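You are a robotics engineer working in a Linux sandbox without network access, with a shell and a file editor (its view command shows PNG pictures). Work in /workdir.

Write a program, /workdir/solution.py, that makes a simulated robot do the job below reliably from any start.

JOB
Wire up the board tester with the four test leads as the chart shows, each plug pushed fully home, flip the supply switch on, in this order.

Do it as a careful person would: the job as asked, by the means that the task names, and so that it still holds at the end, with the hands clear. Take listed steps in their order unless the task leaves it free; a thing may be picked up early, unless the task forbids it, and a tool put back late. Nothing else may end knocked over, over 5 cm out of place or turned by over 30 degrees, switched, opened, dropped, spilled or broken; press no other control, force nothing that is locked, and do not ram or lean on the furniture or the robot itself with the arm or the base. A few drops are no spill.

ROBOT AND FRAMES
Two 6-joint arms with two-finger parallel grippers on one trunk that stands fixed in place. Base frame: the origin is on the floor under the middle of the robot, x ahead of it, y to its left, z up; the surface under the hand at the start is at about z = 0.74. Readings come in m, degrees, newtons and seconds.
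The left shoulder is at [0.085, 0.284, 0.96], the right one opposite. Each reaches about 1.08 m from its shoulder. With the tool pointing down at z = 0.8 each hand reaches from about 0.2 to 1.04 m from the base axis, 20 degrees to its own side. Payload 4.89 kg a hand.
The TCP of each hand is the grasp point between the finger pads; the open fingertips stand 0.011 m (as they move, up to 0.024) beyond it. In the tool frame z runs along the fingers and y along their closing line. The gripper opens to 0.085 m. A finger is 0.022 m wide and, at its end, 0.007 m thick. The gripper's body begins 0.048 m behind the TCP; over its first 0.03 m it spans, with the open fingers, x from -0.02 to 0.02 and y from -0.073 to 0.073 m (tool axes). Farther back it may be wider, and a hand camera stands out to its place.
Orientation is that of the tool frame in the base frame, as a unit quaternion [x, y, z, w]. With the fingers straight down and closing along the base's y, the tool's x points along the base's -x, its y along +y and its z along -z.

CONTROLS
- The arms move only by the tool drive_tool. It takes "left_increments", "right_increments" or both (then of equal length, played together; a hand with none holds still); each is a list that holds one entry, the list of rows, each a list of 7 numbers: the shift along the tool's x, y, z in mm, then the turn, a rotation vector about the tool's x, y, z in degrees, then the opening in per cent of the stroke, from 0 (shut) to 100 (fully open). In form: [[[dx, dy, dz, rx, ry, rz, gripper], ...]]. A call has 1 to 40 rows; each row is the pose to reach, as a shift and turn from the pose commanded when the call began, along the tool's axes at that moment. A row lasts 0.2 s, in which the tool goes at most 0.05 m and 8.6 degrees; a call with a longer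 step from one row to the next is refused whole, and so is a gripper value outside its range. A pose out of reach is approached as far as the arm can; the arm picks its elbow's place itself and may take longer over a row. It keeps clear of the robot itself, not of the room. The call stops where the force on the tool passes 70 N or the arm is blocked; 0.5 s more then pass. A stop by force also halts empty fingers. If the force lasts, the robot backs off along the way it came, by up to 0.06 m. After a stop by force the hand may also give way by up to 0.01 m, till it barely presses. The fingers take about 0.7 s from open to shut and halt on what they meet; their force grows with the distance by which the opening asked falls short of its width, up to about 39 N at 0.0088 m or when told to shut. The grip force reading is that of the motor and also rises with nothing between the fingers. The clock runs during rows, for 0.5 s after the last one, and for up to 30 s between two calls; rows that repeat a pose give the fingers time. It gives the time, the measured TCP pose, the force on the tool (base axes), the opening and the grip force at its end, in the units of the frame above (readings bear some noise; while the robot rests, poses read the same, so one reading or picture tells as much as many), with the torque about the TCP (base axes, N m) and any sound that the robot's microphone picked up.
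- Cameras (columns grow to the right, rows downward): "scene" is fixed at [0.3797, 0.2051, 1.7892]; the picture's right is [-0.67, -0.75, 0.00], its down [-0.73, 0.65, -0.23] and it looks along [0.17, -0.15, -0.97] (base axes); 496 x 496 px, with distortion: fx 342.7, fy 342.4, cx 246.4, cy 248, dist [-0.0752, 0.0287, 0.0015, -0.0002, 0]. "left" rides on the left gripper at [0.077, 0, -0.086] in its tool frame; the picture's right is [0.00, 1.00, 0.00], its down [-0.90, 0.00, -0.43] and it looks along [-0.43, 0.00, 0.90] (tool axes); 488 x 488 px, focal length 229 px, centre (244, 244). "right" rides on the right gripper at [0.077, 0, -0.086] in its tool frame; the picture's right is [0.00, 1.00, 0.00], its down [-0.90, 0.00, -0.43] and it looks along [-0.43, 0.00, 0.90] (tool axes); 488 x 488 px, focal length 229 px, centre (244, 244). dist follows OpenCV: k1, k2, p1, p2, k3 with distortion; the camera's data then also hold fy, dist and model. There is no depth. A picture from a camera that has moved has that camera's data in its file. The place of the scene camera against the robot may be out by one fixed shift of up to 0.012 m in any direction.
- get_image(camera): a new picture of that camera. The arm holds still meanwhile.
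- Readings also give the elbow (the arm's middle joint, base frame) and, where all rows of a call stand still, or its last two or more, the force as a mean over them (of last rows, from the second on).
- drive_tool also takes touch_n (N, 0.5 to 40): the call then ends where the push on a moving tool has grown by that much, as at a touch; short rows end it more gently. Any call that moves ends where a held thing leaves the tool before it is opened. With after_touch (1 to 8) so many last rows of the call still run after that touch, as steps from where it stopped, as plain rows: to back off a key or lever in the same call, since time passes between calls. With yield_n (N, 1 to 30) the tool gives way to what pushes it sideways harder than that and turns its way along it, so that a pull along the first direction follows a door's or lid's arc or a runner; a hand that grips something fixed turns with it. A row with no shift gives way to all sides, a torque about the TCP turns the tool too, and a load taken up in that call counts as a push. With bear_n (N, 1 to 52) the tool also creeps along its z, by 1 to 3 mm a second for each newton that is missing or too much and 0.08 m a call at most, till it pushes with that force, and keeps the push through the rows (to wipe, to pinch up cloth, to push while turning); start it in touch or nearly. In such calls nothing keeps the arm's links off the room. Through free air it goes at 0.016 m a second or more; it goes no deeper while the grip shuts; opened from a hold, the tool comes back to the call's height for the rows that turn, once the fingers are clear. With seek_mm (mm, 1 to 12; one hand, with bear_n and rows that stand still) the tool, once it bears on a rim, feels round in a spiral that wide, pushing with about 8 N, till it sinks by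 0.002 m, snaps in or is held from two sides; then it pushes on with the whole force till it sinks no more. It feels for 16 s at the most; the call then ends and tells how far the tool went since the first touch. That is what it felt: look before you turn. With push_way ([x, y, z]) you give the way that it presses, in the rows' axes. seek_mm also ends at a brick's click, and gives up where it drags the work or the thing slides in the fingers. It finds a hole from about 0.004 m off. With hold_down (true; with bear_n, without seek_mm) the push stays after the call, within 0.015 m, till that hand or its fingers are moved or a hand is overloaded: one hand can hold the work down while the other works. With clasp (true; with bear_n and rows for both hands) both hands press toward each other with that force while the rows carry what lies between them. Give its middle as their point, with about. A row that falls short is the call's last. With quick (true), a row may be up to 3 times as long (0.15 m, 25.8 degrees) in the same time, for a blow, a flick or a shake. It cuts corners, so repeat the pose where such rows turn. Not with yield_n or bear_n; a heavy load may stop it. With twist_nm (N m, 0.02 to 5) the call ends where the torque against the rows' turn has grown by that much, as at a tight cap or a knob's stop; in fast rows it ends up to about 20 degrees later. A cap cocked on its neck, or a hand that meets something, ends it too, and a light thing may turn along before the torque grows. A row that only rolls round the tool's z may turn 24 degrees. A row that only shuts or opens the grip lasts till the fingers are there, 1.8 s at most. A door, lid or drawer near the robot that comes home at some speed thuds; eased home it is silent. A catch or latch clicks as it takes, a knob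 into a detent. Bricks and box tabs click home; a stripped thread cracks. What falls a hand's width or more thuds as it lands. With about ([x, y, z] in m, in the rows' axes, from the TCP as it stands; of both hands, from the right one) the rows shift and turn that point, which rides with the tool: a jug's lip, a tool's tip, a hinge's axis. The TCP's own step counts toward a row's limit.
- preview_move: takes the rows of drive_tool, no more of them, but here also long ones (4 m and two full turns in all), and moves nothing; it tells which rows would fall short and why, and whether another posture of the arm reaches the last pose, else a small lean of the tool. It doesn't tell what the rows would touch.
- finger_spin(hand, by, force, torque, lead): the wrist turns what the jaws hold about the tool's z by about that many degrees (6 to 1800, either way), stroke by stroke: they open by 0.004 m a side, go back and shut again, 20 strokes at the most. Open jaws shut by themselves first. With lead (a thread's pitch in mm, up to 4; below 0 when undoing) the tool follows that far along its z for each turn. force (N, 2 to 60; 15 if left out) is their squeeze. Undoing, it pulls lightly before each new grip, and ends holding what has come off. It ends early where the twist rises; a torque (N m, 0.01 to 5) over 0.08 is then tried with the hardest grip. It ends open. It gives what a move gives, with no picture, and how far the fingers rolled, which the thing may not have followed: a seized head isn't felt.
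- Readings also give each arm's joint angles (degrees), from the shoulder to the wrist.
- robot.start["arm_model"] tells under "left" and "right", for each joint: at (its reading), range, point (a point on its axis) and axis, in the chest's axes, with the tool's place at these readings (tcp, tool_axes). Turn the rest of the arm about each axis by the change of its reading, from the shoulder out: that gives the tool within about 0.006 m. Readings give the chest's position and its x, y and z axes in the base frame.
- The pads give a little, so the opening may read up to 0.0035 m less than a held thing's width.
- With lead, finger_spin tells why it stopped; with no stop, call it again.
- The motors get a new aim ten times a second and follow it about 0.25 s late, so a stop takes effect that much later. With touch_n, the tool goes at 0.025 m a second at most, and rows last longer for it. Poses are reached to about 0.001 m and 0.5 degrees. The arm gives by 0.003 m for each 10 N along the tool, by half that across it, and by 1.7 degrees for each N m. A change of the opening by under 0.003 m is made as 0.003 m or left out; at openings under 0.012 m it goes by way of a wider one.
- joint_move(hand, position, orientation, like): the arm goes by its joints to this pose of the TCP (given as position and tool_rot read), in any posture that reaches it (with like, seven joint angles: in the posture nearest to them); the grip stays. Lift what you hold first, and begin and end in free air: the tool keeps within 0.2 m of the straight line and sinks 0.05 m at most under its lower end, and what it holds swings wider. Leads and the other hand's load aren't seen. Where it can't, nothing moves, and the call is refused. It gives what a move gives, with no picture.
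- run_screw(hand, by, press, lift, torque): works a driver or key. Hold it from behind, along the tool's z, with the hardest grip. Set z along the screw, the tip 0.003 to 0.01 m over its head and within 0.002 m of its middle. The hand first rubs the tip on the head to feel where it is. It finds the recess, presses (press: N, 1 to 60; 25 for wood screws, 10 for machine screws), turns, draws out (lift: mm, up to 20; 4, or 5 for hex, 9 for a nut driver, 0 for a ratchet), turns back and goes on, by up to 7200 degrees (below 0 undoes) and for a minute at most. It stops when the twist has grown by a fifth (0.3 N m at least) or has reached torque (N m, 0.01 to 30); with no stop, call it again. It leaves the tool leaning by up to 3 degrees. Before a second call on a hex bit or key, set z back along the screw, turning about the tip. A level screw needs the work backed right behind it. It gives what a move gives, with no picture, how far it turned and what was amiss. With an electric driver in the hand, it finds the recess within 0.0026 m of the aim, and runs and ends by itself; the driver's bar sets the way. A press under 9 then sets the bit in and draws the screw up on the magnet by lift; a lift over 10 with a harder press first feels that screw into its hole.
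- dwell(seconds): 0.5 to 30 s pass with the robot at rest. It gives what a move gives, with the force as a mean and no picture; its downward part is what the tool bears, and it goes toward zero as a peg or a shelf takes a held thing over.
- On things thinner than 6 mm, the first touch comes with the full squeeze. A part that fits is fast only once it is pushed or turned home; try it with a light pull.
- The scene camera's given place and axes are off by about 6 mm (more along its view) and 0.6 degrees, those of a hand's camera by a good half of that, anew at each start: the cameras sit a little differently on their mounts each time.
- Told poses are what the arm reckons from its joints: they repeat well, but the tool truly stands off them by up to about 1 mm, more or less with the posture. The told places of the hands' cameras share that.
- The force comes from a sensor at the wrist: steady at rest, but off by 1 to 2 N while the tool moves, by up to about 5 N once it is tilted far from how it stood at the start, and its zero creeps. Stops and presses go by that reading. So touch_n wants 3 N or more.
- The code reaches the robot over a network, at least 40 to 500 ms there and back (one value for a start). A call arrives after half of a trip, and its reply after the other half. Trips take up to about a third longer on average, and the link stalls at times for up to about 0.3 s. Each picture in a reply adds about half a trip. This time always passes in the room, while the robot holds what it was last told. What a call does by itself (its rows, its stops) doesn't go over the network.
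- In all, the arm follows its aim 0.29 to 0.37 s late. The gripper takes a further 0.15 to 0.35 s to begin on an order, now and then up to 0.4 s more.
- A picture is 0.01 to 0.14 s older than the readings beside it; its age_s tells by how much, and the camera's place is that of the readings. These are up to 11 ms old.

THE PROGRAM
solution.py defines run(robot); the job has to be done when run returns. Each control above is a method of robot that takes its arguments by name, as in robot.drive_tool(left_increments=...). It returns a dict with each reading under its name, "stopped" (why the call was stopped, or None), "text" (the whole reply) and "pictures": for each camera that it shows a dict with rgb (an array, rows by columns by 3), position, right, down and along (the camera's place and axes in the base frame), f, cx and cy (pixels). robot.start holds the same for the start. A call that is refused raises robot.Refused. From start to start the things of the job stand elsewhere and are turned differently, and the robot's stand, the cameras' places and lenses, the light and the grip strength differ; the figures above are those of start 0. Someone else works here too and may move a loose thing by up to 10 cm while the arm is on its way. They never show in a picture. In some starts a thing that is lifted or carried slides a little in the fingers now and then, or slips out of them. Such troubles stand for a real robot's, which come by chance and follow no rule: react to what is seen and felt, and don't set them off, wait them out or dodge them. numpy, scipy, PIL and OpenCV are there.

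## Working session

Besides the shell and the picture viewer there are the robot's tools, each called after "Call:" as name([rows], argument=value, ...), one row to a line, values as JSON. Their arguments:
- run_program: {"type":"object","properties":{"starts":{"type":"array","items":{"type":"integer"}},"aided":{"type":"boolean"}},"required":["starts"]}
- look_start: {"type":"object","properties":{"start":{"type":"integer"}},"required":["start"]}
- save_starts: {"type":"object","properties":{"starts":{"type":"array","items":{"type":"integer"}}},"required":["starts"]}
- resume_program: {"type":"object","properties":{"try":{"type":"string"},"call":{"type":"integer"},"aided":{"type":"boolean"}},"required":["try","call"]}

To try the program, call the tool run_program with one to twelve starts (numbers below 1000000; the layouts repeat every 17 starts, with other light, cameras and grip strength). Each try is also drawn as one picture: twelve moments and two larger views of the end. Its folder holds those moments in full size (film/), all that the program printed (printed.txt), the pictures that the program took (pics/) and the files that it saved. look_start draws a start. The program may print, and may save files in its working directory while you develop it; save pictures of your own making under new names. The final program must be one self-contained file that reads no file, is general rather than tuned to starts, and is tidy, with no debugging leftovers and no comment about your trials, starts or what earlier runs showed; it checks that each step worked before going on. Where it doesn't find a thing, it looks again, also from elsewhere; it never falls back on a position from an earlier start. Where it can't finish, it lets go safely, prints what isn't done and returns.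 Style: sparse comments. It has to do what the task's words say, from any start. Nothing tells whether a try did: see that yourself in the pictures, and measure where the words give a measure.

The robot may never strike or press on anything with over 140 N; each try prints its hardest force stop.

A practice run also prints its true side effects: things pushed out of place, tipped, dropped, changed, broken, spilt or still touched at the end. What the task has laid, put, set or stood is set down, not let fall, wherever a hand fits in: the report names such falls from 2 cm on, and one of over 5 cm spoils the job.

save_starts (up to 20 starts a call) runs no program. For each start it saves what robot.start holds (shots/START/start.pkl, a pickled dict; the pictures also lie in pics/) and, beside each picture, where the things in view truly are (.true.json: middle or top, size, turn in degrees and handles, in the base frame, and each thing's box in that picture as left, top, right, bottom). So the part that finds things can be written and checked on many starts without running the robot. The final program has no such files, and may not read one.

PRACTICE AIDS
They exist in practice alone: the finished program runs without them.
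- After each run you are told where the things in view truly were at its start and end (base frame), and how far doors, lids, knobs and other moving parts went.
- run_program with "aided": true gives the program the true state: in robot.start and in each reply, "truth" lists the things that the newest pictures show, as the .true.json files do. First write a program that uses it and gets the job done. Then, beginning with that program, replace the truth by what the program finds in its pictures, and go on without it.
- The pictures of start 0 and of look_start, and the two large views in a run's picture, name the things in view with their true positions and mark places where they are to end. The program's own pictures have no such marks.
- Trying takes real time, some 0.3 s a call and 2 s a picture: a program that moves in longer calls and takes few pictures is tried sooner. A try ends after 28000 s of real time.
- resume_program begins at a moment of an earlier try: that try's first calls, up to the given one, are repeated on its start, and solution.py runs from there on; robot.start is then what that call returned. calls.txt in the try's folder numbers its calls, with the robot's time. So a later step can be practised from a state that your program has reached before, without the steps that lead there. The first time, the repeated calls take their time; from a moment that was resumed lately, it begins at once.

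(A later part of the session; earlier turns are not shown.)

```bash
cd /workdir && cat src/p6_job.py
```

```text
# ---------------------------------------------------------------- the job

TRAVEL_HEIGHT, HOVER_HEIGHT, CARRY_HEIGHT = 0.125, 0.095, 0.045
CARRY_GAP, STANDOFF, HARDEST_PUSH = 0.075, 0.045, 46
LIKELY, FARTHEST_YAW = 0.68, 120
SURVEYS = [(0.60, 0.21, 0.24, 25), (0.50, 0.15, 0.24, 25), (0.66, 0.30, 0.30, 15), (0.62, 0.13, 0.32, 30)]
# Camera places for measuring the sockets: gap, side, height, yaw, lean.
CLOSE_VIEWS = [(0.17, 0.0, 0.16, 0, 40), (0.14, -0.07, 0.2, 25, 15), (0.14, 0.07, 0.2, -25, 15), (0.11, 0.0, 0.22, 0, 0),
               (0.2, 0.0, 0.27, 0, 0)]
# Where the pin is tried, to the left of and above the hole's middle (mm); first on the plate beside it.
PROBES = [(0, 5.5), (0, 0), (0, 1.3), (0, -1.3), (1.2, 0.6), (-1.2, -0.6), (-1.2, 0.6), (1.2, -0.6),
          (0, 2.6), (0, -2.6), (0, 3.9), (0, -3.9)]
KNOB_HEIGHT, KNOB_SIZE, KNOB_TRAVEL = 0.077, 0.012, 0.014


class Job:
    def __init__(self, robot):
        self.link = Link(robot)
        self.arms = [Arm(self.link, hand) for hand in HANDS]
        self.row, self.sockets = None, {}
        self.loose, self.filled, self.home, self.switched = [], set(), set(), False
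        self.held, self.pinch = None, 0.0
        self.setbacks, self.tries, self.stiff, self.pops = [], Counter(), set(), 0

    # ------------------------------------------------------------ looking

    def look_with_both(self, poses):
        self.link.drive({arm: arm.plan([pose], hold=3) for arm, pose in zip(self.arms, poses)})
        return [arm.look() for arm in self.arms]

    def find_sockets(self):
        views, candidates, places = [], {}, {}

        def take(poses):
            nonlocal places
            views.extend(self.look_with_both(poses))
            if len(places) < len(SOCKETS):
                for view in views[-2:]:
                    for name, found in spot_sockets(view, ROUGH_TABLE_Z + SOCKET_HEIGHT).items():
                        candidates.setdefault(name, []).extend(found)
                places = pick_row(candidates)

        for x, y, height, lean in SURVEYS:
            take([Pose(np.array([x, side * y, ROUGH_TABLE_Z + height]), tool_axes(0, lean)) for side in (1, -1)])
            if len(places) < 5:
                continue
            row = Row(places)
            line = np.polyfit([list(SOCKETS).index(name) for name in places], row.side(list(places.values())), 1)
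            for gap, side, height, yaw, lean in CLOSE_VIEWS:
                take([camera_pose(row.point(gap, middle + side, height), row.yaw + yaw, lean)
                      for middle in np.polyval(line, [1.5, 5.6])])
            if len(places) == len(SOCKETS) and self.measure(views, places):
                for view in views:
                    self.notice(view)
                return
        raise Trouble("the sockets were not found")

    def measure(self, views, places):
        """Settles the sockets' places together with the cameras' true mounts."""
        mounts = {arm.hand: np.zeros(6) for arm in self.arms}
        for search in (0.014, 0.004):
            for view in views:
                view.set_mount(mounts[view.hand])
            yaw = row_yaw(places.values())
            sightings = [sighting for view in views for sighting in sight_sockets(view, places, yaw, search)]
            counts = Counter(name for _, name, _ in sightings)
            if min(counts[name] for name in SOCKETS) < 2:
                return False
            places, mounts, error = adjust(sightings, places, mounts)
            log('measure', len(sightings), round(error, 2), mounts['left'].round(1), mounts['right'].round(1), round(row_yaw(places.values()), 2))  #DEV
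        for arm in self.arms:
            arm.mount = mounts[arm.hand]
        self.sockets, self.row = places, Row(places)
        dev_sockets(self)  #DEV
        return error < 0.6

    def seated(self, name, out=0.0):
        return seated_plug(self.row, self.sockets[name], SOCKETS[name][1], out)

    def all_seated(self):
        return [self.seated(name) for name in self.filled]

    def empty(self, kind=None):
        return [name for name in SOCKETS if name not in self.filled and kind in (None, SOCKETS[name][1])]

    def notice(self, view, least=LIKELY):
        """Updates what is known of the loose plugs. Returns the sight and the plugs in it."""
        row = self.row
        sight = Sight(view, row, self.all_seated())
        kinds = [kind for kind in SHAPES if self.empty(kind)]
        found = [plug for plug in loose_plugs(sight, row, kinds) if plug.quality > least and row.gap(plug.centre) < 0.3]

        def outdated(plug):
            ends = view.project(plug.centre + np.outer([-0.035, 0, 0.02], plug.axes[:, 0]))
            in_view = view.pixel_size(plug.centre) < 0.0011 and view.read(sight.open, ends[None]).min() > 0.9
            return in_view or any(np.linalg.norm(new.centre - plug.centre) < 0.02 for new in found)

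        self.loose = found + [plug for plug in self.loose if not outdated(plug)]
        return sight, found

    def search(self):
        """Sweeps the table for plugs that are still wanted, a second time from other angles."""
        sides = self.row.side(list(self.sockets.values()))
        for gap, yaw, least in ((0.19, 0, LIKELY), (0.12, 35, 0.6), (0.24, -35, 0.55)):
            stops = np.arange(sides.max() + 0.16, sides.min() - 0.2, -0.14)
            nearness = [min(abs(side - self.row.side(self.sockets[name])) for name in self.empty()) for side in stops]
            for side in stops[np.argsort(nearness)]:
                place = self.row.point(gap, side, 0.225)
                arm = self.take_arm(place)
                self.travel(arm, camera_pose(place, self.row.yaw + yaw, 8))
                self.notice(arm.look(), least)
                if self.choose():
                    return
        raise Trouble("a plug was not found")

    # ------------------------------------------------------------ moving about

    def take_arm(self, *places):
        """The arm that reaches these places best; the other one gets out of its way."""
        arm, other = sorted(self.arms, key=lambda arm: max(np.linalg.norm((p - arm.base)[:2]) for p in places))
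        self.park(other)
        return arm

    def travel(self, arm, pose, opening=OPEN):
        """Takes the empty hand to a pose, keeping above the devices."""
        floor = self.row.table + HOVER_HEIGHT if self.row else ROUGH_TABLE_Z + TRAVEL_HEIGHT
        if arm.aim.at[2] < floor - 0.002:
            arm.move(arm.aim.moved((floor - arm.aim.at[2]) * UP))
        arm.opening = opening
        path = [pose]
        if np.linalg.norm((pose.at - arm.aim.at)[:2]) > 0.1:
            floor += TRAVEL_HEIGHT - HOVER_HEIGHT
            path = [end.moved(max(floor - end.at[2], 0) * UP) for end in (arm.aim, pose)] + path
        arm.link.drive({arm: arm.plan(path, hold=0) + [pose] * 3})

    def park(self, arm):
        if np.linalg.norm(arm.aim.at - arm.rest.at) > 0.01:
            self.travel(arm, arm.rest)

    def hover(self, arm, plug):
        yaw = np.clip(angles(plug.axes)[0], -FARTHEST_YAW, FARTHEST_YAW)
        at = np.append(plug.centre[:2], self.row.table + HOVER_HEIGHT)
        self.travel(arm, Pose(at, tool_axes(yaw, arm.least_lean(at, yaw))))
        return arm.look()

    # ------------------------------------------------------------ picking up

    def setbacks_at(self, plug):
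        return sum(np.linalg.norm(plug.centre - place) < 0.02 for place in self.setbacks)

    def choose(self):
        """The next plug and its socket: first those that would end up under other plugs' cords."""
        row, options = self.row, []
        for plug in self.loose:
            others = [other for other in self.loose if other is not plug and self.empty(other.kind)]
            for name in self.empty(plug.kind):
                side = row.side(self.sockets[name])
                cost = 0.1 * list(SOCKETS).index(name) + 2 * row.gap(plug.centre) + 2 * (1 - plug.quality)
                cost += 2.5 * self.setbacks_at(plug)
                cost += sum(row.gap(other.centre) < 0.12 and abs(row.side(other.centre) - side) < 0.035 for other in others)
                cost += any((row.side(plug.centre) - row.side(mate.centre)) * (side - row.side(self.sockets[twin])) < 0
                            for mate in others if mate.kind == plug.kind for twin in self.empty(plug.kind))
                options.append((cost, len(options), plug, name))
        return min(options)[2:] if options else None

    def close_in(self, arm, plug):
        """Brings the camera squarely behind a plug. Returns the sight and the plug as it lies now."""
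        for _ in range(3):
            self.loose = [other for other in self.loose if other is not plug]
            sight, found = self.notice(self.hover(arm, plug), min(LIKELY, plug.quality) - 0.1)
            found = [new for new in found if new.kind == plug.kind and np.linalg.norm(new.centre - plug.centre) < 0.04]
            if not found:
                break
            before, plug = plug, max(found, key=lambda new: new.quality)
            if np.linalg.norm(plug.centre - before.centre) < 0.012 and plug.axes[:, 0] @ before.axes[:, 0] > 0.98:
                return sight, plug
        return None, None

    def lower(self, arm, grip):
        """Lowers the open fingers. Returns how high above the planned level they came to rest."""
        pose = grip.pose
        arm.opening = grip.opening
        arm.move(Pose(np.append(pose.at[:2], arm.aim.at[2]), pose.axes), pose.moved(0.02 * UP), step=0.025, hold=2)
        if np.linalg.norm(arm.aim.at - pose.at) > 0.023 or arm.aim.axes[:, 1] @ pose.axes[:, 1] < 0.998:
            return np.inf
        touched = arm.feel(((grip.height or -0.0025) - 0.02) * UP, 3.5, 0.0015)
        height = arm.pose.at[2] - pose.at[2]
        log('  down', touched, round(height / MM, 1), 'xy', ((arm.pose.at - pose.at)[:2] / MM).round(1))  #DEV
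        if touched:
            arm.move(arm.aim.moved(0.0007 * UP), hold=0)
        return height

    def pinch_with(self, arm, grip):
        """Shuts the fingers, and opens them again unless they hold something of the expected width."""
        arm.grip(0.0)
        log('  shut', arm.width, arm.read('finger_force'), arm.force)  #DEV
        self.pinch = arm.width
        if not grip.widths[0] < self.pinch < grip.widths[1]:
            arm.grip(grip.opening)
        return arm.opening == 0

    def take_hold(self, arm, plug):
        held = squared(into_tool(plug, arm.pose))
        self.held = held._replace(centre=held.centre * [1, 0, 1])

    def pick_up(self, arm, plug, grip):
        shape, height = SHAPES[plug.kind], self.lower(arm, grip)
        if height > shape.height - 0.0025:
            return False
        if not grip.height and abs(height) < 0.0018:
            self.row.table += height
            plug = plug._replace(centre=plug.centre + height * UP)
        if not self.pinch_with(arm, grip):
            if self.pinch < shape.width + 0.001 or height > 0.003:
                return False
            # Too wide: a cord got in between, so grip above it.
            arm.move(arm.aim.moved((OVER_CORD - height) * UP))
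            if not self.pinch_with(arm, grip):
                return False
        self.take_hold(arm, plug)
        return True

    def tug(self, arm, grip, way):
        """Draws a plug into the open by its cord."""
        log('  tug', grip.pose.at.round(3), round(grip.cost, 2), way.round(1))  #DEV
        if self.lower(arm, grip) < 0.005 and self.pinch_with(arm, grip):
            reach = np.clip(0.31 - self.row.gap(arm.aim.at), 0.025, 0.06)
            arm.feel(0.015 * UP, 5, 0.005)
            arm.feel(reach * way, 4, 0.005)
            arm.feel(-0.012 * UP, 4, 0.005)
            arm.grip(grip.opening)

    def holding(self, arm):
        return self.held is not None and arm.opening == 0 and arm.width > self.pinch - 0.0025

    def let_go(self, arm):
        arm.ease()
        arm.grip(SHAPES[self.held.kind].width + 0.012)
        self.held = None

    def set_down(self, arm):
        """Lays the held plug on the table, well in front of the devices, unless it has already fallen."""
        if self.holding(arm):
            plug = out_of_tool(self.held, arm.pose)
            arm.move(arm.aim.moved(-max(0.11 - self.row.gap(plug.centre), 0) * self.row.inward), step=0.01)
            arm.feel((self.row.table - plug.centre[2]) * UP, 3.5, 0.002)
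        self.loose.append(out_of_tool(self.held, arm.pose))
        self.let_go(arm)

    # ------------------------------------------------------------ plugging in

    def carry(self, arm, name):
        """Carries the held plug low over the table to just in front of its socket."""
        row, plug, end = self.row, out_of_tool(self.held, arm.pose), self.seated(name)
        shape = SHAPES[plug.kind]
        gap, clear = row.gap(plug.centre), CARRY_GAP + shape.length / 2 + shape.pin
        here, there = row.side(plug.centre), row.side(end.centre)
        path = [plug._replace(centre=row.point(gap, here, CARRY_HEIGHT)),
                plug._replace(centre=row.point(max(gap, clear), here, CARRY_HEIGHT)),
                end._replace(centre=row.point(clear, there, CARRY_HEIGHT)),
                self.seated(name, shape.pin + STANDOFF)]
        snagged = arm.move(*(tool_for(self.held, place) for place in path), step=0.015, hold=2,
                           touch_n=min(3 + 4 * self.tries[name], 19))
        if snagged: log('  SNAG', snagged[:100], arm.pose.at)  #DEV
        return not snagged and self.holding(arm)

    def line_up(self, view, name):
        """Measures the held plug and its socket in one picture. Returns the socket's place."""
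        row, socket, kind = self.row, self.sockets[name], self.held.kind
        self.held = self.held._replace(centre=self.held.centre + off_centre(view, self.held) * self.held.axes[:, 1])
        window = [size + 0.0025 for size in HOLES[kind]]
        point, quality = fit_plate(view, socket, row.yaw, kind, 0.003, window, view.clear(0))
        log('  socket seen', ((point - socket) / MM).round(1), round(quality, 2), 'table', round(row.table / MM, 1))  #DEV
        if quality > 0.8:
            socket = socket + (point - socket) @ row.left * row.left
        return np.append(socket[:2], row.table + SOCKET_HEIGHT)

    def depth(self, arm, socket):
        return (pin_tip(out_of_tool(self.held, arm.pose)) - socket) @ self.row.inward

    def press(self, arm, hole, newtons, goal):
        """Pushes straight on in small steps until the count of latched plugs reaches goal, or the plug slips."""
        inward, pin, entry = self.row.inward, SHAPES[self.held.kind].pin, arm.pose
        for _ in range(25):
            push, drift = -arm.force @ inward, arm.pose.at - entry.at
            drift -= drift @ inward * inward
            slipped = self.depth(arm, hole) > pin + 0.002 or np.linalg.norm(drift) > 0.003
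            if self.link.latched >= goal or push > newtons or slipped or not self.holding(arm):
                break
            sideways = np.clip(arm.force + push * inward, -6, 6) * (push > 3)
            sag = Rot.from_matrix(entry.axes @ arm.pose.axes.T).as_rotvec(degrees=True)
            arm.move(Pose(arm.aim.at + 0.002 * inward + 0.3 * GIVE_PER_NEWTON * sideways - 0.4 * drift,
                          turn(0.5 * sag) @ arm.aim.axes), hold=0)
            dev_tip(self, arm, hole, ' step')  #DEV
        arm.ease()

    def probe(self, arm, aim):
        """Brings the pin up to a point of the socket's face, and on until it is held up."""
        row, kind = self.row, self.held.kind
        pin = SHAPES[kind].pin
        back = arm.aim.moved(-max(self.depth(arm, aim) + 0.003, 0) * row.inward)
        front = tool_for(self.held, seated_plug(row, aim, kind, pin + 0.004))
        if arm.move(back, front, step=0.004, touch_n=5):
            arm.move(arm.aim.moved(-0.003 * row.inward))
        if self.holding(arm):
            arm.feel((pin + 0.006) * row.inward, 6)
        dev_tip(self, arm, aim, 'probe')  #DEV

    def find_hole(self, arm, socket, goal):
        """Tries the pin until it goes deeper than on the plate. Returns the hole's place, or None."""
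        entered, bias = 0.12 * SHAPES[self.held.kind].pin, np.zeros(3)
        for index, (left, up) in enumerate(PROBES):
            aim = socket + (left * self.row.left + up * UP) * MM - bias
            if index > 1: log('  RING', index)  #DEV
            self.probe(arm, aim)
            if index and self.depth(arm, aim) < entered:
                self.press(arm, aim, 9, goal)
            depth = self.depth(arm, aim)
            if self.link.latched >= goal or (index and depth > entered and self.holding(arm)):
                return aim + bias
            if not self.holding(arm):
                break
            self.held = self.held._replace(centre=self.held.centre - depth * self.held.axes[:, 0])
            bias = 0.7 * (pin_tip(out_of_tool(self.held, arm.pose)) - aim)
        return None

    def drive_home(self, arm, name, hole, goal, pull):
        """Presses a plug home and lets go. One that neither snaps in nor withstands a pull is set down again."""
        self.press(arm, hole, HARDEST_PUSH, goal)
        self.filled.add(name)
        if self.link.latched >= goal:
            dev_tip(self, arm, hole, 'HOME')  #DEV
            self.home.add(name)
        elif self.holding(arm):
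            log('  UNSURE', name, arm.width)  #DEV
            self.stiff.add(name)
            if not arm.feel(-(SHAPES[self.held.kind].pin + 0.008) * self.row.inward, pull, 0.0007):
                self.filled.discard(name)
                self.set_down(arm)
                return
        self.let_go(arm)

    def fetch(self, arm, plug, name):
        """Grips a loose plug. One that is hemmed in is put off once, and then drawn clear."""
        sight, plug = self.close_in(arm, plug)
        if plug is None:
            log('  not there')  #DEV
            return False
        row, yaw, tried = self.row, angles(plug.axes)[0], self.setbacks_at(plug)
        self.setbacks.append(plug.centre)
        # Held by its sleeve, a plug that is hard to push in cannot slip through the fingers.
        by_sleeve = name in self.stiff and self.tries[name] % 3 > 0
        end = self.seated(name, 2 * FINGER_HALF_WIDTH * by_sleeve)
        lean = max(arm.least_lean(plug.centre, yaw), arm.least_lean(end.centre, row.yaw))
        grip = plan_grip(sight, row, self.all_seated(), plug, lean, by_sleeve) if abs(yaw) < FARTHEST_YAW else None
        dev_grip(self, sight, plug, grip, tried)  #DEV
        if grip is None or is_covered(sight, plug) or tried > 2:
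            tug = plan_tug(arm, sight, row, self.all_seated(), plug) if tried % 2 else None
            if tug:
                self.tug(arm, *tug)
            if tug or grip is None or not tried:
                return False
        if not self.pick_up(arm, plug, grip):
            return False
        self.loose = [other for other in self.loose if other is not plug]
        return True

    def plug_in(self, plug, name):
        arm = self.take_arm(plug.centre, self.seated(name).centre)
        log('plug', name, arm.hand, plug.kind, plug.centre.round(3), round(angles(plug.axes)[0]), 'q', round(plug.quality, 2))  #DEV
        if not self.fetch(arm, plug, name):
            return
        self.tries[name] += 1
        gripped = arm.look()
        if self.carry(arm, name):
            view, goal = arm.look(), self.link.latched + 1
            if not has_slid(gripped, view, self.held) or self.tries[name] % 3 == 0:
                hole = self.find_hole(arm, self.line_up(view, name), goal)
                if hole is not None:
                    self.drive_home(arm, name, hole, goal, 25)
                    return
        log('  FAILED', name, arm.width)  #DEV
        self.set_down(arm)

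    # ------------------------------------------------------------ checking and mending

    def see_seated(self, name):
        """How far out of its socket a plug stands, or None if none shows there."""
        home = self.seated(name)
        view = self.hover(self.take_arm(home.centre), home)
        sight = Sight(view, self.row)
        fits = [fit_plug([sight], self.seated(name, out), STICKING, (4, 2), masks=[view.clear(2)])
                for out in np.arange(0, SHAPES[home.kind].pin, 0.004)]
        plug = max(fits, key=lambda plug: plug.quality)
        out = (home.centre - plug.centre) @ self.row.inward
        log('  seated?', name, view.n, round(out / MM, 1), round(plug.quality, 2))  #DEV
        return max(out, 0.0) if plug.quality > 0.5 else None

    def press_again(self, name, out):
        """Takes hold of a plug in its socket and presses it home, or notes that it has fallen out."""
        row, plug, opening = self.row, self.seated(name, out or 0.003), 0.034
        arm, point = self.take_arm(plug.centre), plug.centre - 0.005 * row.inward
        pose = grip_pose(point, row.yaw, arm.least_lean(point, row.yaw), opening, plug.centre[2] - 0.012)
        grip = Grip(0, pose, opening, MM, (0.006, 0.022))
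        log('AGAIN', name, out)  #DEV
        self.travel(arm, pose.moved(0.06 * UP), opening)
        if self.lower(arm, grip) > 0.008:
            return
        if self.pinch_with(arm, grip):
            self.take_hold(arm, plug)
            self.drive_home(arm, name, self.sockets[name], self.link.latched + 1, 3.5)
        else:
            self.filled.discard(name)
            self.loose.append(self.seated(name, 0.025))

    def mend(self):
        """Deals with plugs that have not snapped home, or have popped out again."""
        if self.link.heard["pop"] > self.pops:
            self.pops = self.link.heard["pop"]
            self.home.clear()
        outs = {name: self.see_seated(name) for name in SOCKETS if name in self.filled - self.home}
        for name in sorted(outs, key=lambda name: -1 if outs[name] is None else -outs[name]):
            if self.link.latched < len(self.filled):
                self.press_again(name, outs[name])

    def inspect(self):
        """Looks at every socket, and takes hold of any plug that does not seem to be home."""
        for name in reversed(SOCKETS):
            out = self.see_seated(name)
            if out is None or out > 0.003:
                self.press_again(name, out)

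    def wire(self):
        inspected = False
        for _ in range(50):
            if self.link.latched < len(self.filled):
                self.mend()
                continue
            self.home = set(self.filled)
            if self.empty():
                inspected = False
                if not self.choose():
                    self.search()
                self.plug_in(*self.choose())
            elif inspected:
                return
            else:
                self.inspect()
                inspected = True
        raise Trouble("a plug would not go in")

    # ------------------------------------------------------------ the switch

    def find_knob(self, view):
        row = self.row
        middle = np.mean([self.sockets[name] for name in SOCKETS if SOCKETS[name][0] == "supply"], axis=0)
        grid = plane_grid(row.point(-0.06, row.side(middle), KNOB_HEIGHT), row.inward, row.left, 100, 220, MM)
        _, red, blue = np.moveaxis(tints(view.logs), -1, 0)
        knob = view.read(ramp(red + 0.55 * blue, 0.4, 0.7) * view.clear(), view.project(grid))
        count, labels, stats, _ = cv2.connectedComponentsWithStats((knob > 0.5).astype(np.uint8))
        blobs = [i for i in range(1, count) if 90 < stats[i, cv2.CC_STAT_AREA] < 600
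                 and 9 < stats[i, cv2.CC_STAT_HEIGHT] < 22]
        log('  knob blobs', stats[1:].tolist())  #DEV
        return grid[labels == blobs[0]].mean(axis=0) if len(blobs) == 1 else None

    def see_knob(self, arm, side):
        for gap, shift, lean in ((0.06, 0.0, 15), (0.1, 0.03, 28), (0.04, -0.03, 8)):
            self.travel(arm, camera_pose(self.row.point(gap, side + shift, 0.25), self.row.yaw, lean))
            knob = self.find_knob(arm.look())
            if knob is not None:
                return knob
        raise Trouble("the supply switch was not found")

    def switch_on(self):
        row, socket = self.row, self.sockets["supply -"]
        arm = self.take_arm(socket)
        off = knob = self.see_knob(arm, row.side(socket))
        log('knob', knob.round(4))  #DEV
        axes = tool_axes(row.yaw, max(15, arm.least_lean(knob, row.yaw)))
        for newtons, step in ((25, 0.001), (40, 0.001), (40, 0.003)):
            tips = knob + (KNOB_SIZE / 2 + 0.018) * row.left
            beside = Pose(tips - finger_reach(0) * axes[:, 2], axes)
            self.travel(arm, beside.moved(0.04 * UP), 0.0)
            arm.move(beside.moved(0.012 * UP))
            if arm.feel(-0.022 * UP, 3.5, 0.0015):
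                arm.move(arm.aim.moved(0.0025 * UP))
            log('  beside', ((arm.pose.at - beside.at) / MM).round(1))  #DEV
            remaining = KNOB_TRAVEL - row.side(off) + row.side(knob)
            arm.feel(-(0.012 + remaining + newtons * GIVE_PER_NEWTON) * row.left, newtons, step)
            arm.ease()
            log('  pushed', ((arm.pose.at - beside.at) / MM).round(1), arm.force)  #DEV
            arm.move(arm.aim.moved(0.004 * row.left), arm.aim.moved(0.004 * row.left + 0.04 * UP))
            knob = self.see_knob(arm, row.side(socket))
            log('  knob moved', ((knob - off) / MM).round(1))  #DEV
            if row.side(off) - row.side(knob) > KNOB_TRAVEL - 0.0015:
                self.switched = True
                return
        raise Trouble("the supply switch would not move")

    def finish(self):
        """Leaves both hands empty and clear of everything."""
        for arm in self.arms:
            if self.holding(arm):
                self.set_down(arm)
            self.park(arm)


def run(robot):
    job = Job(robot)
    dev_start(job)  #DEV
    for steps in ((job.find_sockets, job.wire, job.switch_on), (job.finish,)):
        try:
            for step in steps:
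                step()
        except (Trouble, robot.Refused) as trouble:
            print("Stopped:", trouble)
    dev_end(job)  #DEV
    undone = [f"plug in {name}" for name in SOCKETS if name not in job.home] + ["switch on"] * (not job.switched)
    print("Not done: " + ", ".join(undone) if undone else "All leads are in and the supply is on.")
```

```bash
cd /workdir && cat src/p1_base.py src/p2_sockets.py
```

```text
"""Wires up the board tester with its four leads, then switches the supply on."""
import re
from collections import Counter, namedtuple

import cv2
import numpy as np
from scipy.optimize import least_squares
from scipy.spatial.transform import Rotation as Rot

MM = 0.001
UP = np.array([0.0, 0.0, 1.0])
HANDS = ("left", "right")
TOOL_DOWN = np.diag([-1.0, 1.0, -1.0])
ROUGH_TABLE_Z = 0.74
SOCKET_HEIGHT = 0.034

# Plug frame: origin in the middle of the body, x toward the pin, z up. Sizes in m.
Shape = namedtuple("Shape", "colour length width height pin pin_width pin_height")
SHAPES = {
    "red": Shape("red", 0.034, 0.011, 0.011, 0.016, 0.004, 0.004),
    "black": Shape("black", 0.034, 0.011, 0.011, 0.016, 0.004, 0.004),
    "yellow": Shape("yellow", 0.030, 0.011, 0.011, 0.010, 0.005, 0.005),
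    "usb_a": Shape("white", 0.032, 0.016, 0.009, 0.009, 0.012, 0.0045),
    "usb_c": Shape("white", 0.027, 0.0128, 0.008, 0.007, 0.0083, 0.0026),
}
SLEEVE_LENGTH = 0.008

# The chart, from left to right: socket -> (device, plug that belongs in it).
SOCKETS = {
    "supply -": ("supply", "black"),
    "supply +": ("supply", "red"),
    "tester +": ("tester", "red"),
    "tester -": ("tester", "black"),
    "tester data": ("tester", "usb_c"),
    "reader data": ("reader", "usb_a"),
    "reader 12 V": ("reader", "yellow"),
    "block 12 V": ("block", "yellow"),
}


def unit(v):
    return v / np.linalg.norm(v, axis=-1, keepdims=True)


def turn(vector_deg):
    return Rot.from_rotvec(np.asarray(vector_deg, float), degrees=True).as_matrix()


def heading(yaw, pitch=0.0, roll=0.0):
    """Axes of something whose x points along yaw and is raised by pitch (degrees)."""
    return Rot.from_euler("ZYX", [yaw, -pitch, roll], degrees=True).as_matrix()


def angles(axes):
    yaw, dip, roll = Rot.from_matrix(axes).as_euler("ZYX", degrees=True)
    return yaw, -dip, roll


def wrap(degrees):
    return (degrees + 180.0) % 360.0 - 180.0


def corners(xs, ys, zs):
    return np.array([[x, y, z] for x in xs for y in ys for z in zs])


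def finger_reach(opening):
    """How far the fingertips stand beyond the TCP."""
    return float(np.interp(opening, [0, 0.012, 0.03, 0.05, 0.07, 0.085],
                           [0.0244, 0.0243, 0.0235, 0.021, 0.0163, 0.011]))


def gripper_parts(opening):
    """The gripper as convex parts in the tool frame."""
    half, tip = opening / 2, finger_reach(opening)
    parts = [corners((-0.034, 0.034), (-0.04, 0.04), (-0.075, -0.066)),
             corners((-0.02, 0.02), (-0.02, 0.02), (-0.075, -0.054))]
    for side in (-1, 1):
        pad = corners((-0.011, 0.011), (side * half, side * (half + 0.008)), (tip - 0.038, tip))
        back = corners((-0.0075, 0.0075), (side * half, side * (half + 0.014)), (tip - 0.04, tip - 0.012))
        knuckle = corners((-0.0135, 0.0135), (side * (half + 0.003), side * (half + 0.029)), (tip - 0.056, tip - 0.039))
        root = corners((-0.02, 0.02), (side * 0.008, side * 0.06), (-0.072, -0.068))
        parts += [pad, back, np.vstack([knuckle, root])]
    return parts


def peak_offset(before, at, after):
    bend = before - 2 * at + after
    return float(np.clip(0.5 * (before - after) / bend, -1, 1)) if bend < 0 else 0.0


class View:
    """A hand camera's picture with its pose; mount corrects the told pose (mm, degrees)."""

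    def __init__(self, picture, hand, tcp, tool, opening, mount):
        self.rgb = np.asarray(picture["rgb"], np.float32)
        self.hand, self.tcp, self.tool, self.opening = hand, tcp, tool, opening
        self.told_position = np.array(picture["position"], float)
        axes = np.array([picture[k] for k in ("right", "down", "along")], float).T
        self.told_axes = Rot.from_matrix(axes).as_matrix()
        self.focal = np.array([picture["f"], picture.get("fy", picture["f"])], float)
        self.centre = np.array([picture["cx"], picture["cy"]], float) - 0.5
        self.dist = np.array(picture.get("dist", np.zeros(5)), float)
        self.set_mount(mount)
        self.logs = np.log(self.rgb + 12.0)
        self.logs -= self.table_colour()

    def set_mount(self, mount):
        self.position = self.told_position + self.told_axes @ mount[:3] * MM
        self.axes = self.told_axes @ turn(mount[3:])

    def table_colour(self):
        """The commonest colour of the picture's upper part, which shows the table."""
        logs = self.logs[:self.logs.shape[0] * 2 // 5:3, ::3].reshape(-1, 3)
        mode = np.median(logs, axis=0)
        for width in (0.15, 0.08, 0.08):
            tint = logs - mode
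            tint -= 0.8 * tint.mean(axis=1, keepdims=True)
            weight = np.exp(-(tint ** 2).sum(axis=1) / (2 * width ** 2)) + 1e-9
            mode = weight @ logs / weight.sum()
        return mode.astype(np.float32)

    def project(self, points):
        local = (np.asarray(points) - self.position) @ self.axes
        flat = local[..., :2] / np.maximum(local[..., 2:], 1e-3)
        if self.dist.any():
            k1, k2, p1, p2, k3 = self.dist
            x, y = np.moveaxis(np.clip(flat, -1.8, 1.8), -1, 0)
            r2 = x * x + y * y
            gain = 1 + r2 * (k1 + r2 * (k2 + r2 * k3))
            flat = np.stack([x * gain + 2 * p1 * x * y + p2 * (r2 + 2 * x * x),
                             y * gain + 2 * p2 * x * y + p1 * (r2 + 2 * y * y)], -1)
        return flat * self.focal + self.centre

    def pixel_size(self, point):
        return float((np.asarray(point) - self.position) @ self.axes[:, 2]) / self.focal[0]

    @staticmethod
    def read(image, pixels, outside=0.0):
        """Samples an image on a two-dimensional array of pixel places."""
        pixels = np.clip(pixels, -1000, 3000).astype(np.float32)
        return cv2.remap(image, pixels[..., 0], pixels[..., 1], cv2.INTER_LINEAR,
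                         borderMode=cv2.BORDER_CONSTANT, borderValue=(outside,) * 3)

    def clear(self, margin=4):
        """1 where the hand's own gripper does not hide the room."""
        mask = np.ones(self.rgb.shape[:2], np.uint8)
        for part in gripper_parts(self.opening):
            pixels = np.clip(self.project(self.tcp + part @ self.tool.T), -3000, 3000)
            cv2.fillConvexPoly(mask, cv2.convexHull(np.round(pixels).astype(np.int32)), 0)
        if margin:
            mask = cv2.erode(mask, np.ones((2 * margin + 1,) * 2, np.uint8))
        return mask.astype(np.float32)


def plane_grid(origin, across, down, columns, rows, step):
    s = (np.arange(columns) - (columns - 1) / 2) * step
    t = (np.arange(rows) - (rows - 1) / 2) * step
    return origin + s[None, :, None] * across + t[:, None, None] * down


def tints(logs):
    """Brightness, red against green and blue against green, all relative to the table."""
    red, green, blue = np.moveaxis(logs, -1, 0)
    return np.stack([(red + green + blue) / 3, red - green, blue - green], -1)


# ---------------------------------------------------------------- sockets

PLATE = (0.013, 0.011, 0.0055)
HOLES = {"red": (0.0024, 0.0024), "black": (0.0024, 0.0024), "yellow": (0.0031, 0.0031),
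         "usb_a": (0.0068, 0.003), "usb_c": (0.005, 0.002)}


def rounded_box(s, t, half_width, half_height, radius):
    ds, dt = np.abs(s) - half_width + radius, np.abs(t) - half_height + radius
    return np.hypot(np.maximum(ds, 0), np.maximum(dt, 0)) + np.minimum(np.maximum(ds, dt), 0) - radius


def fit_plate(view, guess, yaw, kind, search=0.006, window=(0.018, 0.0135), clear=None):
    """Finds a socket's middle near guess, in the plane of its face. Returns point and quality."""
    step = 0.4 * MM
    across = -heading(yaw)[:, 1]
    nx, ny, extra = int(window[0] / step), int(window[1] / step), int(search / step) + 1
    pixels = view.project(plane_grid(guess, across, -UP, 2 * (nx + extra) + 1, 2 * (ny + extra) + 1, step))
    patch = view.read(view.rgb, pixels)
    scale = np.array([np.linalg.norm(view.project(guess + step * d) - view.project(guess)) for d in (across, UP)])
    if scale.min() < 0.07:
        return guess, 0.0
    pad = 12
    s, t = np.meshgrid(np.arange(-nx - pad, nx + pad + 1) * step, np.arange(-ny - pad, ny + pad + 1) * step)
    hole_width, hole_height = HOLES[kind]
    radius = hole_width if hole_width == hole_height else 0.3 * MM
    hole = rounded_box(s, t, hole_width, hole_height, radius)
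    shapes = [hole, hole - 1.1 * MM]
    if window[1] > PLATE[1]:
        shapes.append(rounded_box(s, t, *PLATE))
    layers = [cv2.GaussianBlur(np.clip(0.5 - d / step, 0, 1), (0, 0), 0.8 / scale[0], sigmaY=0.8 / scale[1])
              for d in shapes]
    layers = [layer[pad:-pad, pad:-pad] for layer in [np.ones_like(s), s, t] + layers]
    basis = np.linalg.qr(np.stack([layer.ravel() for layer in layers], 1))[0]
    basis = basis.T.reshape(-1, 2 * ny + 1, 2 * nx + 1).astype(np.float32)
    patch -= patch.mean(axis=(0, 1))
    power = [sum(cv2.matchTemplate(patch[..., c], b, cv2.TM_CCORR) ** 2 for c in range(3)) for b in basis]
    box = np.ones_like(basis[0])
    total = cv2.matchTemplate((patch ** 2).sum(axis=2), box, cv2.TM_CCORR)
    quality = sum(power[3:]) / (np.maximum(total - sum(power[:3]), 0) + 6.0 * box.size)
    seen = view.read(view.clear() if clear is None else clear, pixels)
    quality[cv2.matchTemplate(seen, box / box.size, cv2.TM_CCORR) < 0.995] = 0
    row, column = np.unravel_index(np.argmax(quality), quality.shape)
    if not (0 < row < 2 * extra and 0 < column < 2 * extra) or quality[row - 1:row + 2, column - 1:column + 2].min() <= 0:
        return guess, 0.0
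    ds = column - extra + peak_offset(*quality[row, column - 1:column + 2])
    dt = row - extra + peak_offset(*quality[row - 1:row + 2, column])
    return guess + step * (ds * across - dt * UP), float(quality[row, column])


PLATE_TINTS = {"red": (-0.6, 1.15, -0.08), "black": (-1.15, 0.0, 0.02), "white": (0.26, 0.12, -0.1),
               "yellow": (-0.36, 0.35, -1.15)}
FACE_TINTS = {"supply": (0.1, 0.13, -0.16), "tester": (-0.54, -0.32, 0.33), "reader": (-0.42, 0.62, -0.71),
              "block": (-0.49, 0.08, -0.06)}


def tint_miss(seen, known):
    """Squared distance between colours; saturated ones may be paler or deeper."""
    known = np.asarray(known, np.float32)
    spread = np.array([0.3, 0.07 + 0.25 * abs(known[1]), 0.07 + 0.25 * abs(known[2])], np.float32)
    return (((seen - known) / spread) ** 2).sum(axis=-1)


def spot_sockets(view, height):
    """Scans upright planes for plates on their devices' faces. Returns candidates by socket."""
    step, columns = 0.002, 600
    depths = view.position[0] + np.arange(0.08, 0.62, 0.005)
    ys = view.position[1] + (np.arange(columns) - columns / 2) * step
    zs = height + np.arange(-7, 8) * step
    grid = np.stack(np.meshgrid(depths, zs, ys, indexing="ij"), -1)[..., [0, 2, 1]]
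    pixels = view.project(grid).reshape(-1, columns, 2)
    colours = tints(view.read(view.logs, pixels)).reshape(*grid.shape)
    clear = view.clear()
    seen = view.read(clear, pixels).reshape(grid.shape[:3]).min(axis=1) > 0.99

    def patch(dy, dz):
        return np.roll(colours[:, 6 + dz:9 + dz].mean(axis=1), dy, axis=1)

    plate = [patch(dy, dz) for dy, dz in ((-5, 0), (5, 0), (-3, 3), (3, 3), (-3, -3), (3, -3))]
    face = [patch(dy, dz) for dy in (-9, 9) for dz in (-3, 3)] + [colours[:, 14]]
    found = {}
    for name, (device, kind) in SOCKETS.items():
        miss = np.mean([tint_miss(p, PLATE_TINTS[SHAPES[kind].colour]) for p in plate], axis=0)
        miss += np.mean([tint_miss(p, FACE_TINTS[device]) for p in face], axis=0)
        miss[~(seen & np.roll(seen, 9, axis=1) & np.roll(seen, -9, axis=1))] = np.inf
        found[name] = []
        for _ in range(3):
            i, j = np.unravel_index(np.argmin(miss), miss.shape)
            if miss[i, j] > 14:
                break
            point, quality = fit_plate(view, np.array([depths[i], ys[j], height]), 0.0, kind, clear=clear)
            if quality > 0.75:
                found[name].append((point, miss[i, j]))
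            miss[max(i - 5, 0):i + 6, max(j - 10, 0):j + 11] = np.inf
    return found


def pick_row(candidates):
    """Chooses one candidate a socket so that they stand in a line, in the chart's order."""
    flat = [(i, p, miss) for i, name in enumerate(SOCKETS) for p, miss in candidates.get(name, ())]
    best, best_score = {}, 0.0
    for i, a, _ in flat:
        for j, b, _ in flat:
            span = (a - b)[:2]
            if j <= i or not 0.03 * (j - i) < np.linalg.norm(span) < 0.16 * (j - i) or span[1] < 2 * abs(span[0]):
                continue
            along = unit(span)
            chosen = {}
            for k, p, miss in flat:
                run, off = (a - p)[:2] @ along, (a - p)[:2] @ [along[1], -along[0]]
                in_order = abs(run) < 0.02 if k == i else 0.025 < run / (k - i) < 0.17
                score = 1 - miss / 40 - abs(off) / 0.05
                if abs(off) < 0.018 and in_order and score > chosen.get(k, (None, 0))[1]:
                    chosen[k] = (p, score)
            total = sum(score for _, score in chosen.values())
            if total > best_score:
                best, best_score = chosen, total
    names = list(SOCKETS)
    return {names[k]: best[k][0] for k in sorted(best)}


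def row_yaw(points):
    """The direction in which plugs go into the row of sockets, in degrees."""
    points = np.array(list(points))
    return float(-np.degrees(np.arctan(np.polyfit(points[:, 1], points[:, 0], 1)[0])))


def sight_sockets(view, places, yaw, search):
    clear, sightings = view.clear(), []
    for name, place in places.items():
        point, quality = fit_plate(view, place, yaw, SOCKETS[name][1], search, clear=clear)
        if quality > 0.85:
            sightings.append((view, name, view.project(point)))
    return sightings


def adjust(sightings, places, mounts):
    """Solves for the sockets' places and for how each camera truly sits on its hand."""
    names = list(places)
    start = np.array([places[name] for name in names])
    groups = {}
    for view, name, pixel in sightings:
        groups.setdefault(view, []).append((names.index(name), pixel))
    groups = [(view, [i for i, _ in seen], np.array([p for _, p in seen])) for view, seen in groups.items()]

    def misfit(x):
        points = start + x[12:].reshape(-1, 3) * MM
        out = []
        for view, which, pixels in groups:
            view.set_mount(x[:6] if view.hand == "left" else x[6:12])
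            out.append(((view.project(points[which]) - pixels) / 0.2).ravel())
        line = np.polyval(np.polyfit(points[:, 1], points[:, 0], 1), points[:, 1])
        out += [x[:12] / np.tile([3, 3, 3, 0.3, 0.3, 0.3], 2), x[12:] / 20,
                (points[:, 2] - points[:, 2].mean()) / (0.5 * MM), (points[:, 0] - line) / (0.6 * MM)]
        return np.concatenate(out)

    x = np.concatenate([mounts["left"], mounts["right"], np.zeros(start.size)])
    x = least_squares(misfit, x, loss="soft_l1", f_scale=2.0, max_nfev=25).x
    error = 0.2 * np.sqrt(np.mean(misfit(x)[:2 * len(sightings)] ** 2))
    return dict(zip(names, start + x[12:].reshape(-1, 3) * MM)), {"left": x[:6], "right": x[6:12]}, error
```

```bash
cd /workdir && cat src/p3_plugs.py
```

```text
# ---------------------------------------------------------------- plugs

Plug = namedtuple("Plug", "kind centre axes quality")
EDGE_RADIUS = 0.0011
HIDDEN_BY = {"body": ("pin", "sleeve", "cord"), "top": ("sleeve",), "pin": ("body",), "sleeve": ("body",)}
TRACED = {"red": ("body", "sleeve", "pin"), "black": ("body", "sleeve", "pin"), "yellow": ("body", "sleeve"),
          "white": ("top", "sleeve")}


def ramp(value, low, high):
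    return np.clip((value - low) / (high - low), 0, 1).astype(np.float32)


def disc(size):
    return cv2.getStructuringElement(cv2.MORPH_ELLIPSE, (size, size))


class Row:
    """The line of the devices' faces, and the table's height."""

    def __init__(self, places):
        self.yaw = row_yaw(places.values())
        self.inward, self.left, _ = heading(self.yaw).T
        self.middle = np.mean(list(places.values()), axis=0)
        self.table = self.middle[2] - SOCKET_HEIGHT

    def gap(self, points):
        """Distance in front of the faces."""
        return (self.middle - points) @ self.inward

    def side(self, points):
        return (points - self.middle) @ self.left

    def point(self, gap, side, height):
        return self.middle - gap * self.inward + side * self.left + (height - SOCKET_HEIGHT) * UP


def plug_parts(shape):
    """Convex parts of a plug, each as points in its frame and a radius round them."""
    x, y, z = (size / 2 - EDGE_RADIUS for size in (shape.length, shape.width, shape.height))
    rear, front = -shape.length / 2, shape.length / 2
    radius = shape.pin_height / 2 if shape.colour != "white" else 0.0005
    pin_y, pin_z = shape.pin_width / 2 - radius, shape.pin_height / 2 - radius
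    return {
        "body": (corners((-x, x), (-y, y), (-z, z)), EDGE_RADIUS),
        "top": (corners((-x, x), (-y, y), (z,)), EDGE_RADIUS),
        "pin": (corners((front, front + shape.pin - radius), (-pin_y, pin_y), (-pin_z, pin_z)), radius),
        "sleeve": (np.vstack([[rear - SLEEVE_LENGTH + 0.002, 0, 0], corners((rear,), (-MM, MM), (0.0,))]), 0.0027),
        "cord": (corners((rear - SLEEVE_LENGTH - 0.012, rear - SLEEVE_LENGTH), (0.0,), (0.0,)), 0.0022),
    }


def outline(view, plug, names, margin=0.0):
    """1 on the pixels that these parts of a plug cover."""
    mask = np.zeros(view.rgb.shape[:2], np.uint8)
    parts = plug_parts(SHAPES[plug.kind])
    for name in names:
        points, radius = parts[name]
        points = plug.centre + points @ plug.axes.T
        size = view.pixel_size(points.mean(axis=0))
        if size > 1e-4:
            hull = cv2.convexHull(np.round(np.clip(view.project(points), -900, 1400) * 8).astype(np.int32))
            cv2.fillConvexPoly(mask, hull, 1, shift=3)
            cv2.polylines(mask, [hull], True, 1, max(1, round(2 * (radius / size + margin))), shift=3)
    return mask.astype(np.float32)


class Sight:
    """A view sorted into the leads' colours; usable marks where the table is the background."""

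    def __init__(self, view, row, seated=()):
        self.view = view
        floor = np.array([row.point(g, s, 0) for g in np.linspace(0.001, 0.5, 60) for s in np.linspace(-0.9, 0.9, 90)])
        floor = floor[(floor - view.position) @ view.axes[:, 2] > 0.02]
        table = np.zeros(view.rgb.shape[:2], np.uint8)
        if len(floor):
            cv2.fillConvexPoly(table, cv2.convexHull(np.round(view.project(floor)).astype(np.int32)), 1)
        self.table = table.astype(np.float32)
        self.open = view.clear(2) * self.table
        self.usable = self.open.copy()
        for plug in seated:
            self.usable *= 1 - outline(view, plug, ("body", "sleeve"), 2.5)
        colours = tints(cv2.GaussianBlur(view.logs, (0, 0), 0.5))
        weight = np.exp(-(colours[..., 1] ** 2 + colours[..., 2] ** 2) / 0.005) * self.open
        small = cv2.resize(np.dstack([colours * weight[..., None], weight]).astype(np.float32), None,
                           fx=0.25, fy=0.25, interpolation=cv2.INTER_AREA)
        small = cv2.GaussianBlur(small, (0, 0), 5)
        local = cv2.resize(small[..., :3] / (small[..., 3:] + 0.002), weight.shape[::-1])
        light, red, blue = np.moveaxis(colours - local, -1, 0)
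        warm = red - blue
        self.light = light
        streak = np.minimum(cv2.morphologyEx(light, cv2.MORPH_CLOSE, np.ones((7, 7), np.uint8)), 0) - light
        self.stuff = ramp(warm + 0.25 * np.maximum(-light - 0.5, 0) + 0.4 * np.maximum(light - 0.15, 0)
                          + 0.4 * np.maximum(streak - 0.15, 0), 0.08, 0.18)
        plain = self.stuff * ramp(cv2.dilate(warm, disc(3)), 0.62, 0.42)
        self.maps = {
            "red": ramp(red + 0.55 * blue, 0.25, 0.55),
            "yellow": ramp(-blue - 1.5 * red, 0.05, 0.3),
            "white": plain * ramp(light, -0.3, -0.1),
            "black": plain * ramp(light, -0.05, -0.25),
        }
        solid = {colour: cv2.morphologyEx(own, cv2.MORPH_OPEN, disc(3)) for colour, own in self.maps.items()}
        self.others = {colour: cv2.dilate(np.max([solid[other] for other in solid if other != colour], axis=0), disc(3))
                       * (1 - solid[colour]) for colour in solid}


def edge_samples(view, plug, names):
    """Points on a plug's silhouette: place in its frame, radius, outward normal, part."""
    parts = plug_parts(SHAPES[plug.kind])
    samples = []
    for name in names:
        points, radius = parts[name]
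        points = np.unique(points.round(6), axis=0)
        pixels = view.project(plug.centre + points @ plug.axes.T)
        order = cv2.convexHull(pixels.astype(np.float32), returnPoints=False).ravel()
        middle, found = pixels.mean(axis=0), []
        for i, j in zip(order, np.roll(order, -1)):
            span = pixels[j] - pixels[i]
            length = np.linalg.norm(span)
            if length < 2:
                continue
            normal = np.array([span[1], -span[0]]) / length
            if len(order) > 2 and normal @ (pixels[i] - middle) < 0:
                normal = -normal
            count = max(1, int(length / 2), min(int(length), 8))
            found += [(points[i] + (points[j] - points[i]) * (k + 0.5) / count, normal) for k in range(count)]
        if name == "pin" and len(points) == 2:
            ahead = unit(pixels[1] - pixels[0])
            found += [(points[1], turn([0, 0, a])[:2, :2] @ ahead) for a in (-25, 0, 25)]
        if not found:
            continue
        local, normals = (np.array(x) for x in zip(*found))
        from_behind = (plug.centre - view.position) @ plug.axes[:, 0] > 0
        others = outline(view, plug, [other for other in HIDDEN_BY[name] if not (other == "pin" and from_behind)], 0.5)
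        at = view.project(plug.centre + local @ plug.axes.T) + normals * radius / view.pixel_size(plug.centre)
        free = view.read(others, np.stack([at, at + 2 * normals], 1)).max(axis=1) < 0.3
        samples += [(p, radius, n, name) for p, n in zip(local[free], normals[free])]
    return samples


def find_edges(sight, plug, names, search, usable):
    """Looks for the silhouette near where the plug would show. Returns matches and the count expected."""
    view, colour = sight.view, SHAPES[plug.kind].colour
    samples = edge_samples(view, plug, names)
    if not samples:
        return None, 0
    local, radius, normals, part = (np.array(x) for x in zip(*samples))
    at = view.project(plug.centre + local @ plug.axes.T) + normals * (radius / view.pixel_size(plug.centre))[:, None]
    offsets = np.arange(-search - 3, search + 3.01, 0.5)
    lines = at[:, None] + offsets[None, :, None] * normals[:, None]
    middle = len(offsets) // 2
    tried = view.read(usable, lines)[:, middle - 2:middle + 6].min(axis=1) > 0.9
    covered = view.read(sight.others[colour], lines)[:, middle - 3:middle].min(axis=1) > 0.7
    own = view.read(sight.maps[colour], lines)
    own = np.where((part == "pin")[:, None], view.read(sight.stuff, lines), own)
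    if "top" in part:
        light = view.read(sight.light, lines)
        brightest = np.maximum(np.percentile(light * own, 85, axis=1, keepdims=True), 0.1)
        own = np.where((part == "top")[:, None], own * ramp(light - brightest, -0.35, -0.1), own)
    total = np.cumsum(own, axis=1)
    drop = ((total[:, 5:-7] - total[:, 1:-11]) - (total[:, 10:-2] - total[:, 6:-6])) / 4
    best = np.argmax(drop - 0.3 * (offsets[6:-6] / (search + 1)) ** 2, axis=1)
    good = tried & (drop[np.arange(len(best)), best] > 0.45) & (~covered | (part == "pin"))
    expected = (tried * np.where(covered & ~good, 0.3, 1)).sum()
    edge = at + offsets[6:-6][best][:, None] * normals
    fine = np.arange(-2.5, 2.51, 0.25)
    for _ in range(2):
        profile = view.read(view.rgb, edge[:, None] + fine[None, :, None] * normals[:, None])
        inside, outside = profile[:, :4].mean(axis=1), profile[:, -4:].mean(axis=1)
        contrast = inside - outside
        share = np.einsum("nkc,nc->nk", profile - outside[:, None], contrast) / ((contrast ** 2).sum(axis=1)[:, None] + 1)
        edge += normals * np.clip(0.25 * (np.clip(share, 0, 1).sum(axis=1) - len(fine) / 2), -0.8, 0.8)[:, None]
    return (view, local[good], radius[good], normals[good], edge[good]), expected


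def fit_plug(sights, guess, spread, searches=(6, 3, 2), prior=None, masks=None):
    """Fits a plug's pose to its silhouettes; spread is the doubt about prior (mm, degrees)."""
    prior = prior or guess
    names = TRACED[SHAPES[guess.kind].colour]
    masks = masks or [sight.usable for sight in sights]
    x = np.concatenate([prior.axes.T @ (guess.centre - prior.centre) / MM,
                        Rot.from_matrix(prior.axes.T @ guess.axes).as_rotvec(degrees=True), [0.0]])
    spread = np.append(spread, 0.25)

    def posed(x, quality=0.0):
        return Plug(guess.kind, prior.centre + prior.axes @ x[:3] * MM, prior.axes @ turn(x[3:6]), quality)

    def misses(x):
        plug = posed(x)
        return np.concatenate([
            ((view.project(plug.centre + local @ plug.axes.T) - edge) * normals).sum(axis=1)
            + radius / view.pixel_size(plug.centre) + x[6] for view, local, radius, normals, edge in matches])

    for search in searches:
        results = [find_edges(sight, posed(x), names, search, mask) for sight, mask in zip(sights, masks)]
        matches = [match for match, _ in results if match is not None and len(match[1])]
        tried = sum(count for _, count in results)
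        if sum(len(match[1]) for match in matches) < 8:
            return posed(x)
        for _ in range(4):
            miss = misses(x)
            slopes = np.stack([(misses(x + 0.05 * e) - miss) / 0.05 for e in np.eye(7)], 1)
            weight = 1 / (1 + (miss / (0.25 * search + 0.2)) ** 2) / 0.8 ** 2
            normal = slopes.T @ (slopes * weight[:, None]) + np.diag(1 / spread ** 2)
            x = x - np.linalg.solve(normal, slopes.T @ (weight * miss) + x / spread ** 2)
    return posed(x, float((np.abs(misses(x)) < 1.0).sum() / max(tried, 15)))


LYING = np.array([10, 10, 0.4, 1.5, 1.0, 15])
STICKING = np.array([4, 1.5, 0.4, 1.0, 2.0, 2.0])


def spot_plugs(sight, row, kind):
    """Finds loose plugs of one kind on the table, also under other leads' cords."""
    shape, view = SHAPES[kind], sight.view
    origin = row.point(0.19, row.side(view.position), 0)
    grid = plane_grid(origin, row.inward, row.left, 420, 700, MM)
    own = sight.maps[shape.colour] * sight.usable
    maybe = np.minimum(own + 0.7 * sight.others[shape.colour], 1)
    levels = [view.project(grid + z * UP) for z in (0.002, shape.height / 2, shape.height - 0.001)]
    foot, room = (np.minimum(view.read(image, levels[0]), view.read(image, levels[2])) for image in (own, maybe))
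    middle = view.read(own, levels[1])
    cord = cv2.dilate(view.read(maybe, levels[1]), np.ones((3, 3), np.uint8))
    likely = (cv2.blur(room, (7, 7)) > 0.55) & (cv2.blur(middle, (11, 11)) > 0.2)
    rows, columns = np.nonzero(likely[40:-40:2, 12:-12:2])
    places = np.stack([columns * 2 + 12, rows * 2 + 40], 1)[:20000]
    if not len(places):
        return []
    x, y, pin = shape.length / 2 / MM, shape.width / 2 / MM, shape.pin / MM
    tests = [
        (room, 1.0, corners(np.linspace(2 - x, x - 2, 7), (1.7 - y, 0, y - 1.7), (0,))),
        (foot, -0.45, corners(np.linspace(-x, x, 6), (-y - 2.5, y + 2.5), (0,))),
        (foot, -0.25, np.vstack([corners((-x - 3, -x - 8), (-5.5, 5.5), (0,)), corners((x + 2.5,), (-y, y), (0,))])),
        (cord, 0.4, corners(-x - np.array([4, 8, 12, 16, 20]), (0,), (0,))),
        (middle, -0.25, corners(x + pin + np.array([3, 6, 9]), (-2, 0, 2), (0,))),
    ]
    if shape.colour != "white":
        tests.append((middle, -0.25, corners(x + np.array([4, 6, 8]), (0,), (0,))))
    yaws = np.arange(-180, 180, 10)
    scores = np.zeros((len(yaws), len(places)))
    for score, yaw in zip(scores, yaws):
        for image, gain, points in tests:
            score += gain * View.read(image, places[:, None] + (points @ heading(yaw).T)[None, :, :2]).mean(axis=1)
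    found = []
    for _ in range(7):
        i, j = np.unravel_index(np.argmax(scores), scores.shape)
        if scores[i, j] < 0.7:
            break
        centre = grid[places[j, 1], places[j, 0]] + shape.height / 2 * UP
        plug = fit_plug([sight], Plug(kind, centre, heading(row.yaw + yaws[i]), 0.0), LYING, (5, 3, 2))
        lead_out = plug.centre + np.outer(-shape.length / 2 - np.arange(4, 20) * MM, plug.axes[:, 0])
        pixels = view.project(np.stack([lead_out, lead_out - 0.002 * UP]))
        trailing = view.read(cv2.dilate(np.maximum(maybe, 1 - sight.usable), disc(3)), pixels, 1.0)
        quality = plug.quality * min(scores[i, j] / 1.15, 1) * (0.6 + 0.4 * trailing.max(axis=0).mean())
        if quality > 0.45:
            found.append(plug._replace(quality=float(quality)))
        near = (places - places[j]) @ heading(yaws[i])[:2, :2]
        alike = np.abs(wrap(yaws - yaws[i])) <= 90
        scores[np.ix_(alike, (np.abs(near[:, 0]) < x + 8) & (np.abs(near[:, 1]) < y + 3))] = 0
    return found


def loose_plugs(sight, row, kinds):
    """The plugs of these kinds in one picture, the likeliest first."""
    kept = []
    for plug in sorted((p for kind in kinds for p in spot_plugs(sight, row, kind)), key=lambda p: -p.quality):
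        offsets = [np.abs(other.axes.T @ (plug.centre - other.centre)) for other in kept]
        if not any(offset[0] < 0.033 and offset[1] < 0.009 for offset in offsets):
            kept.append(plug)
    return kept
```

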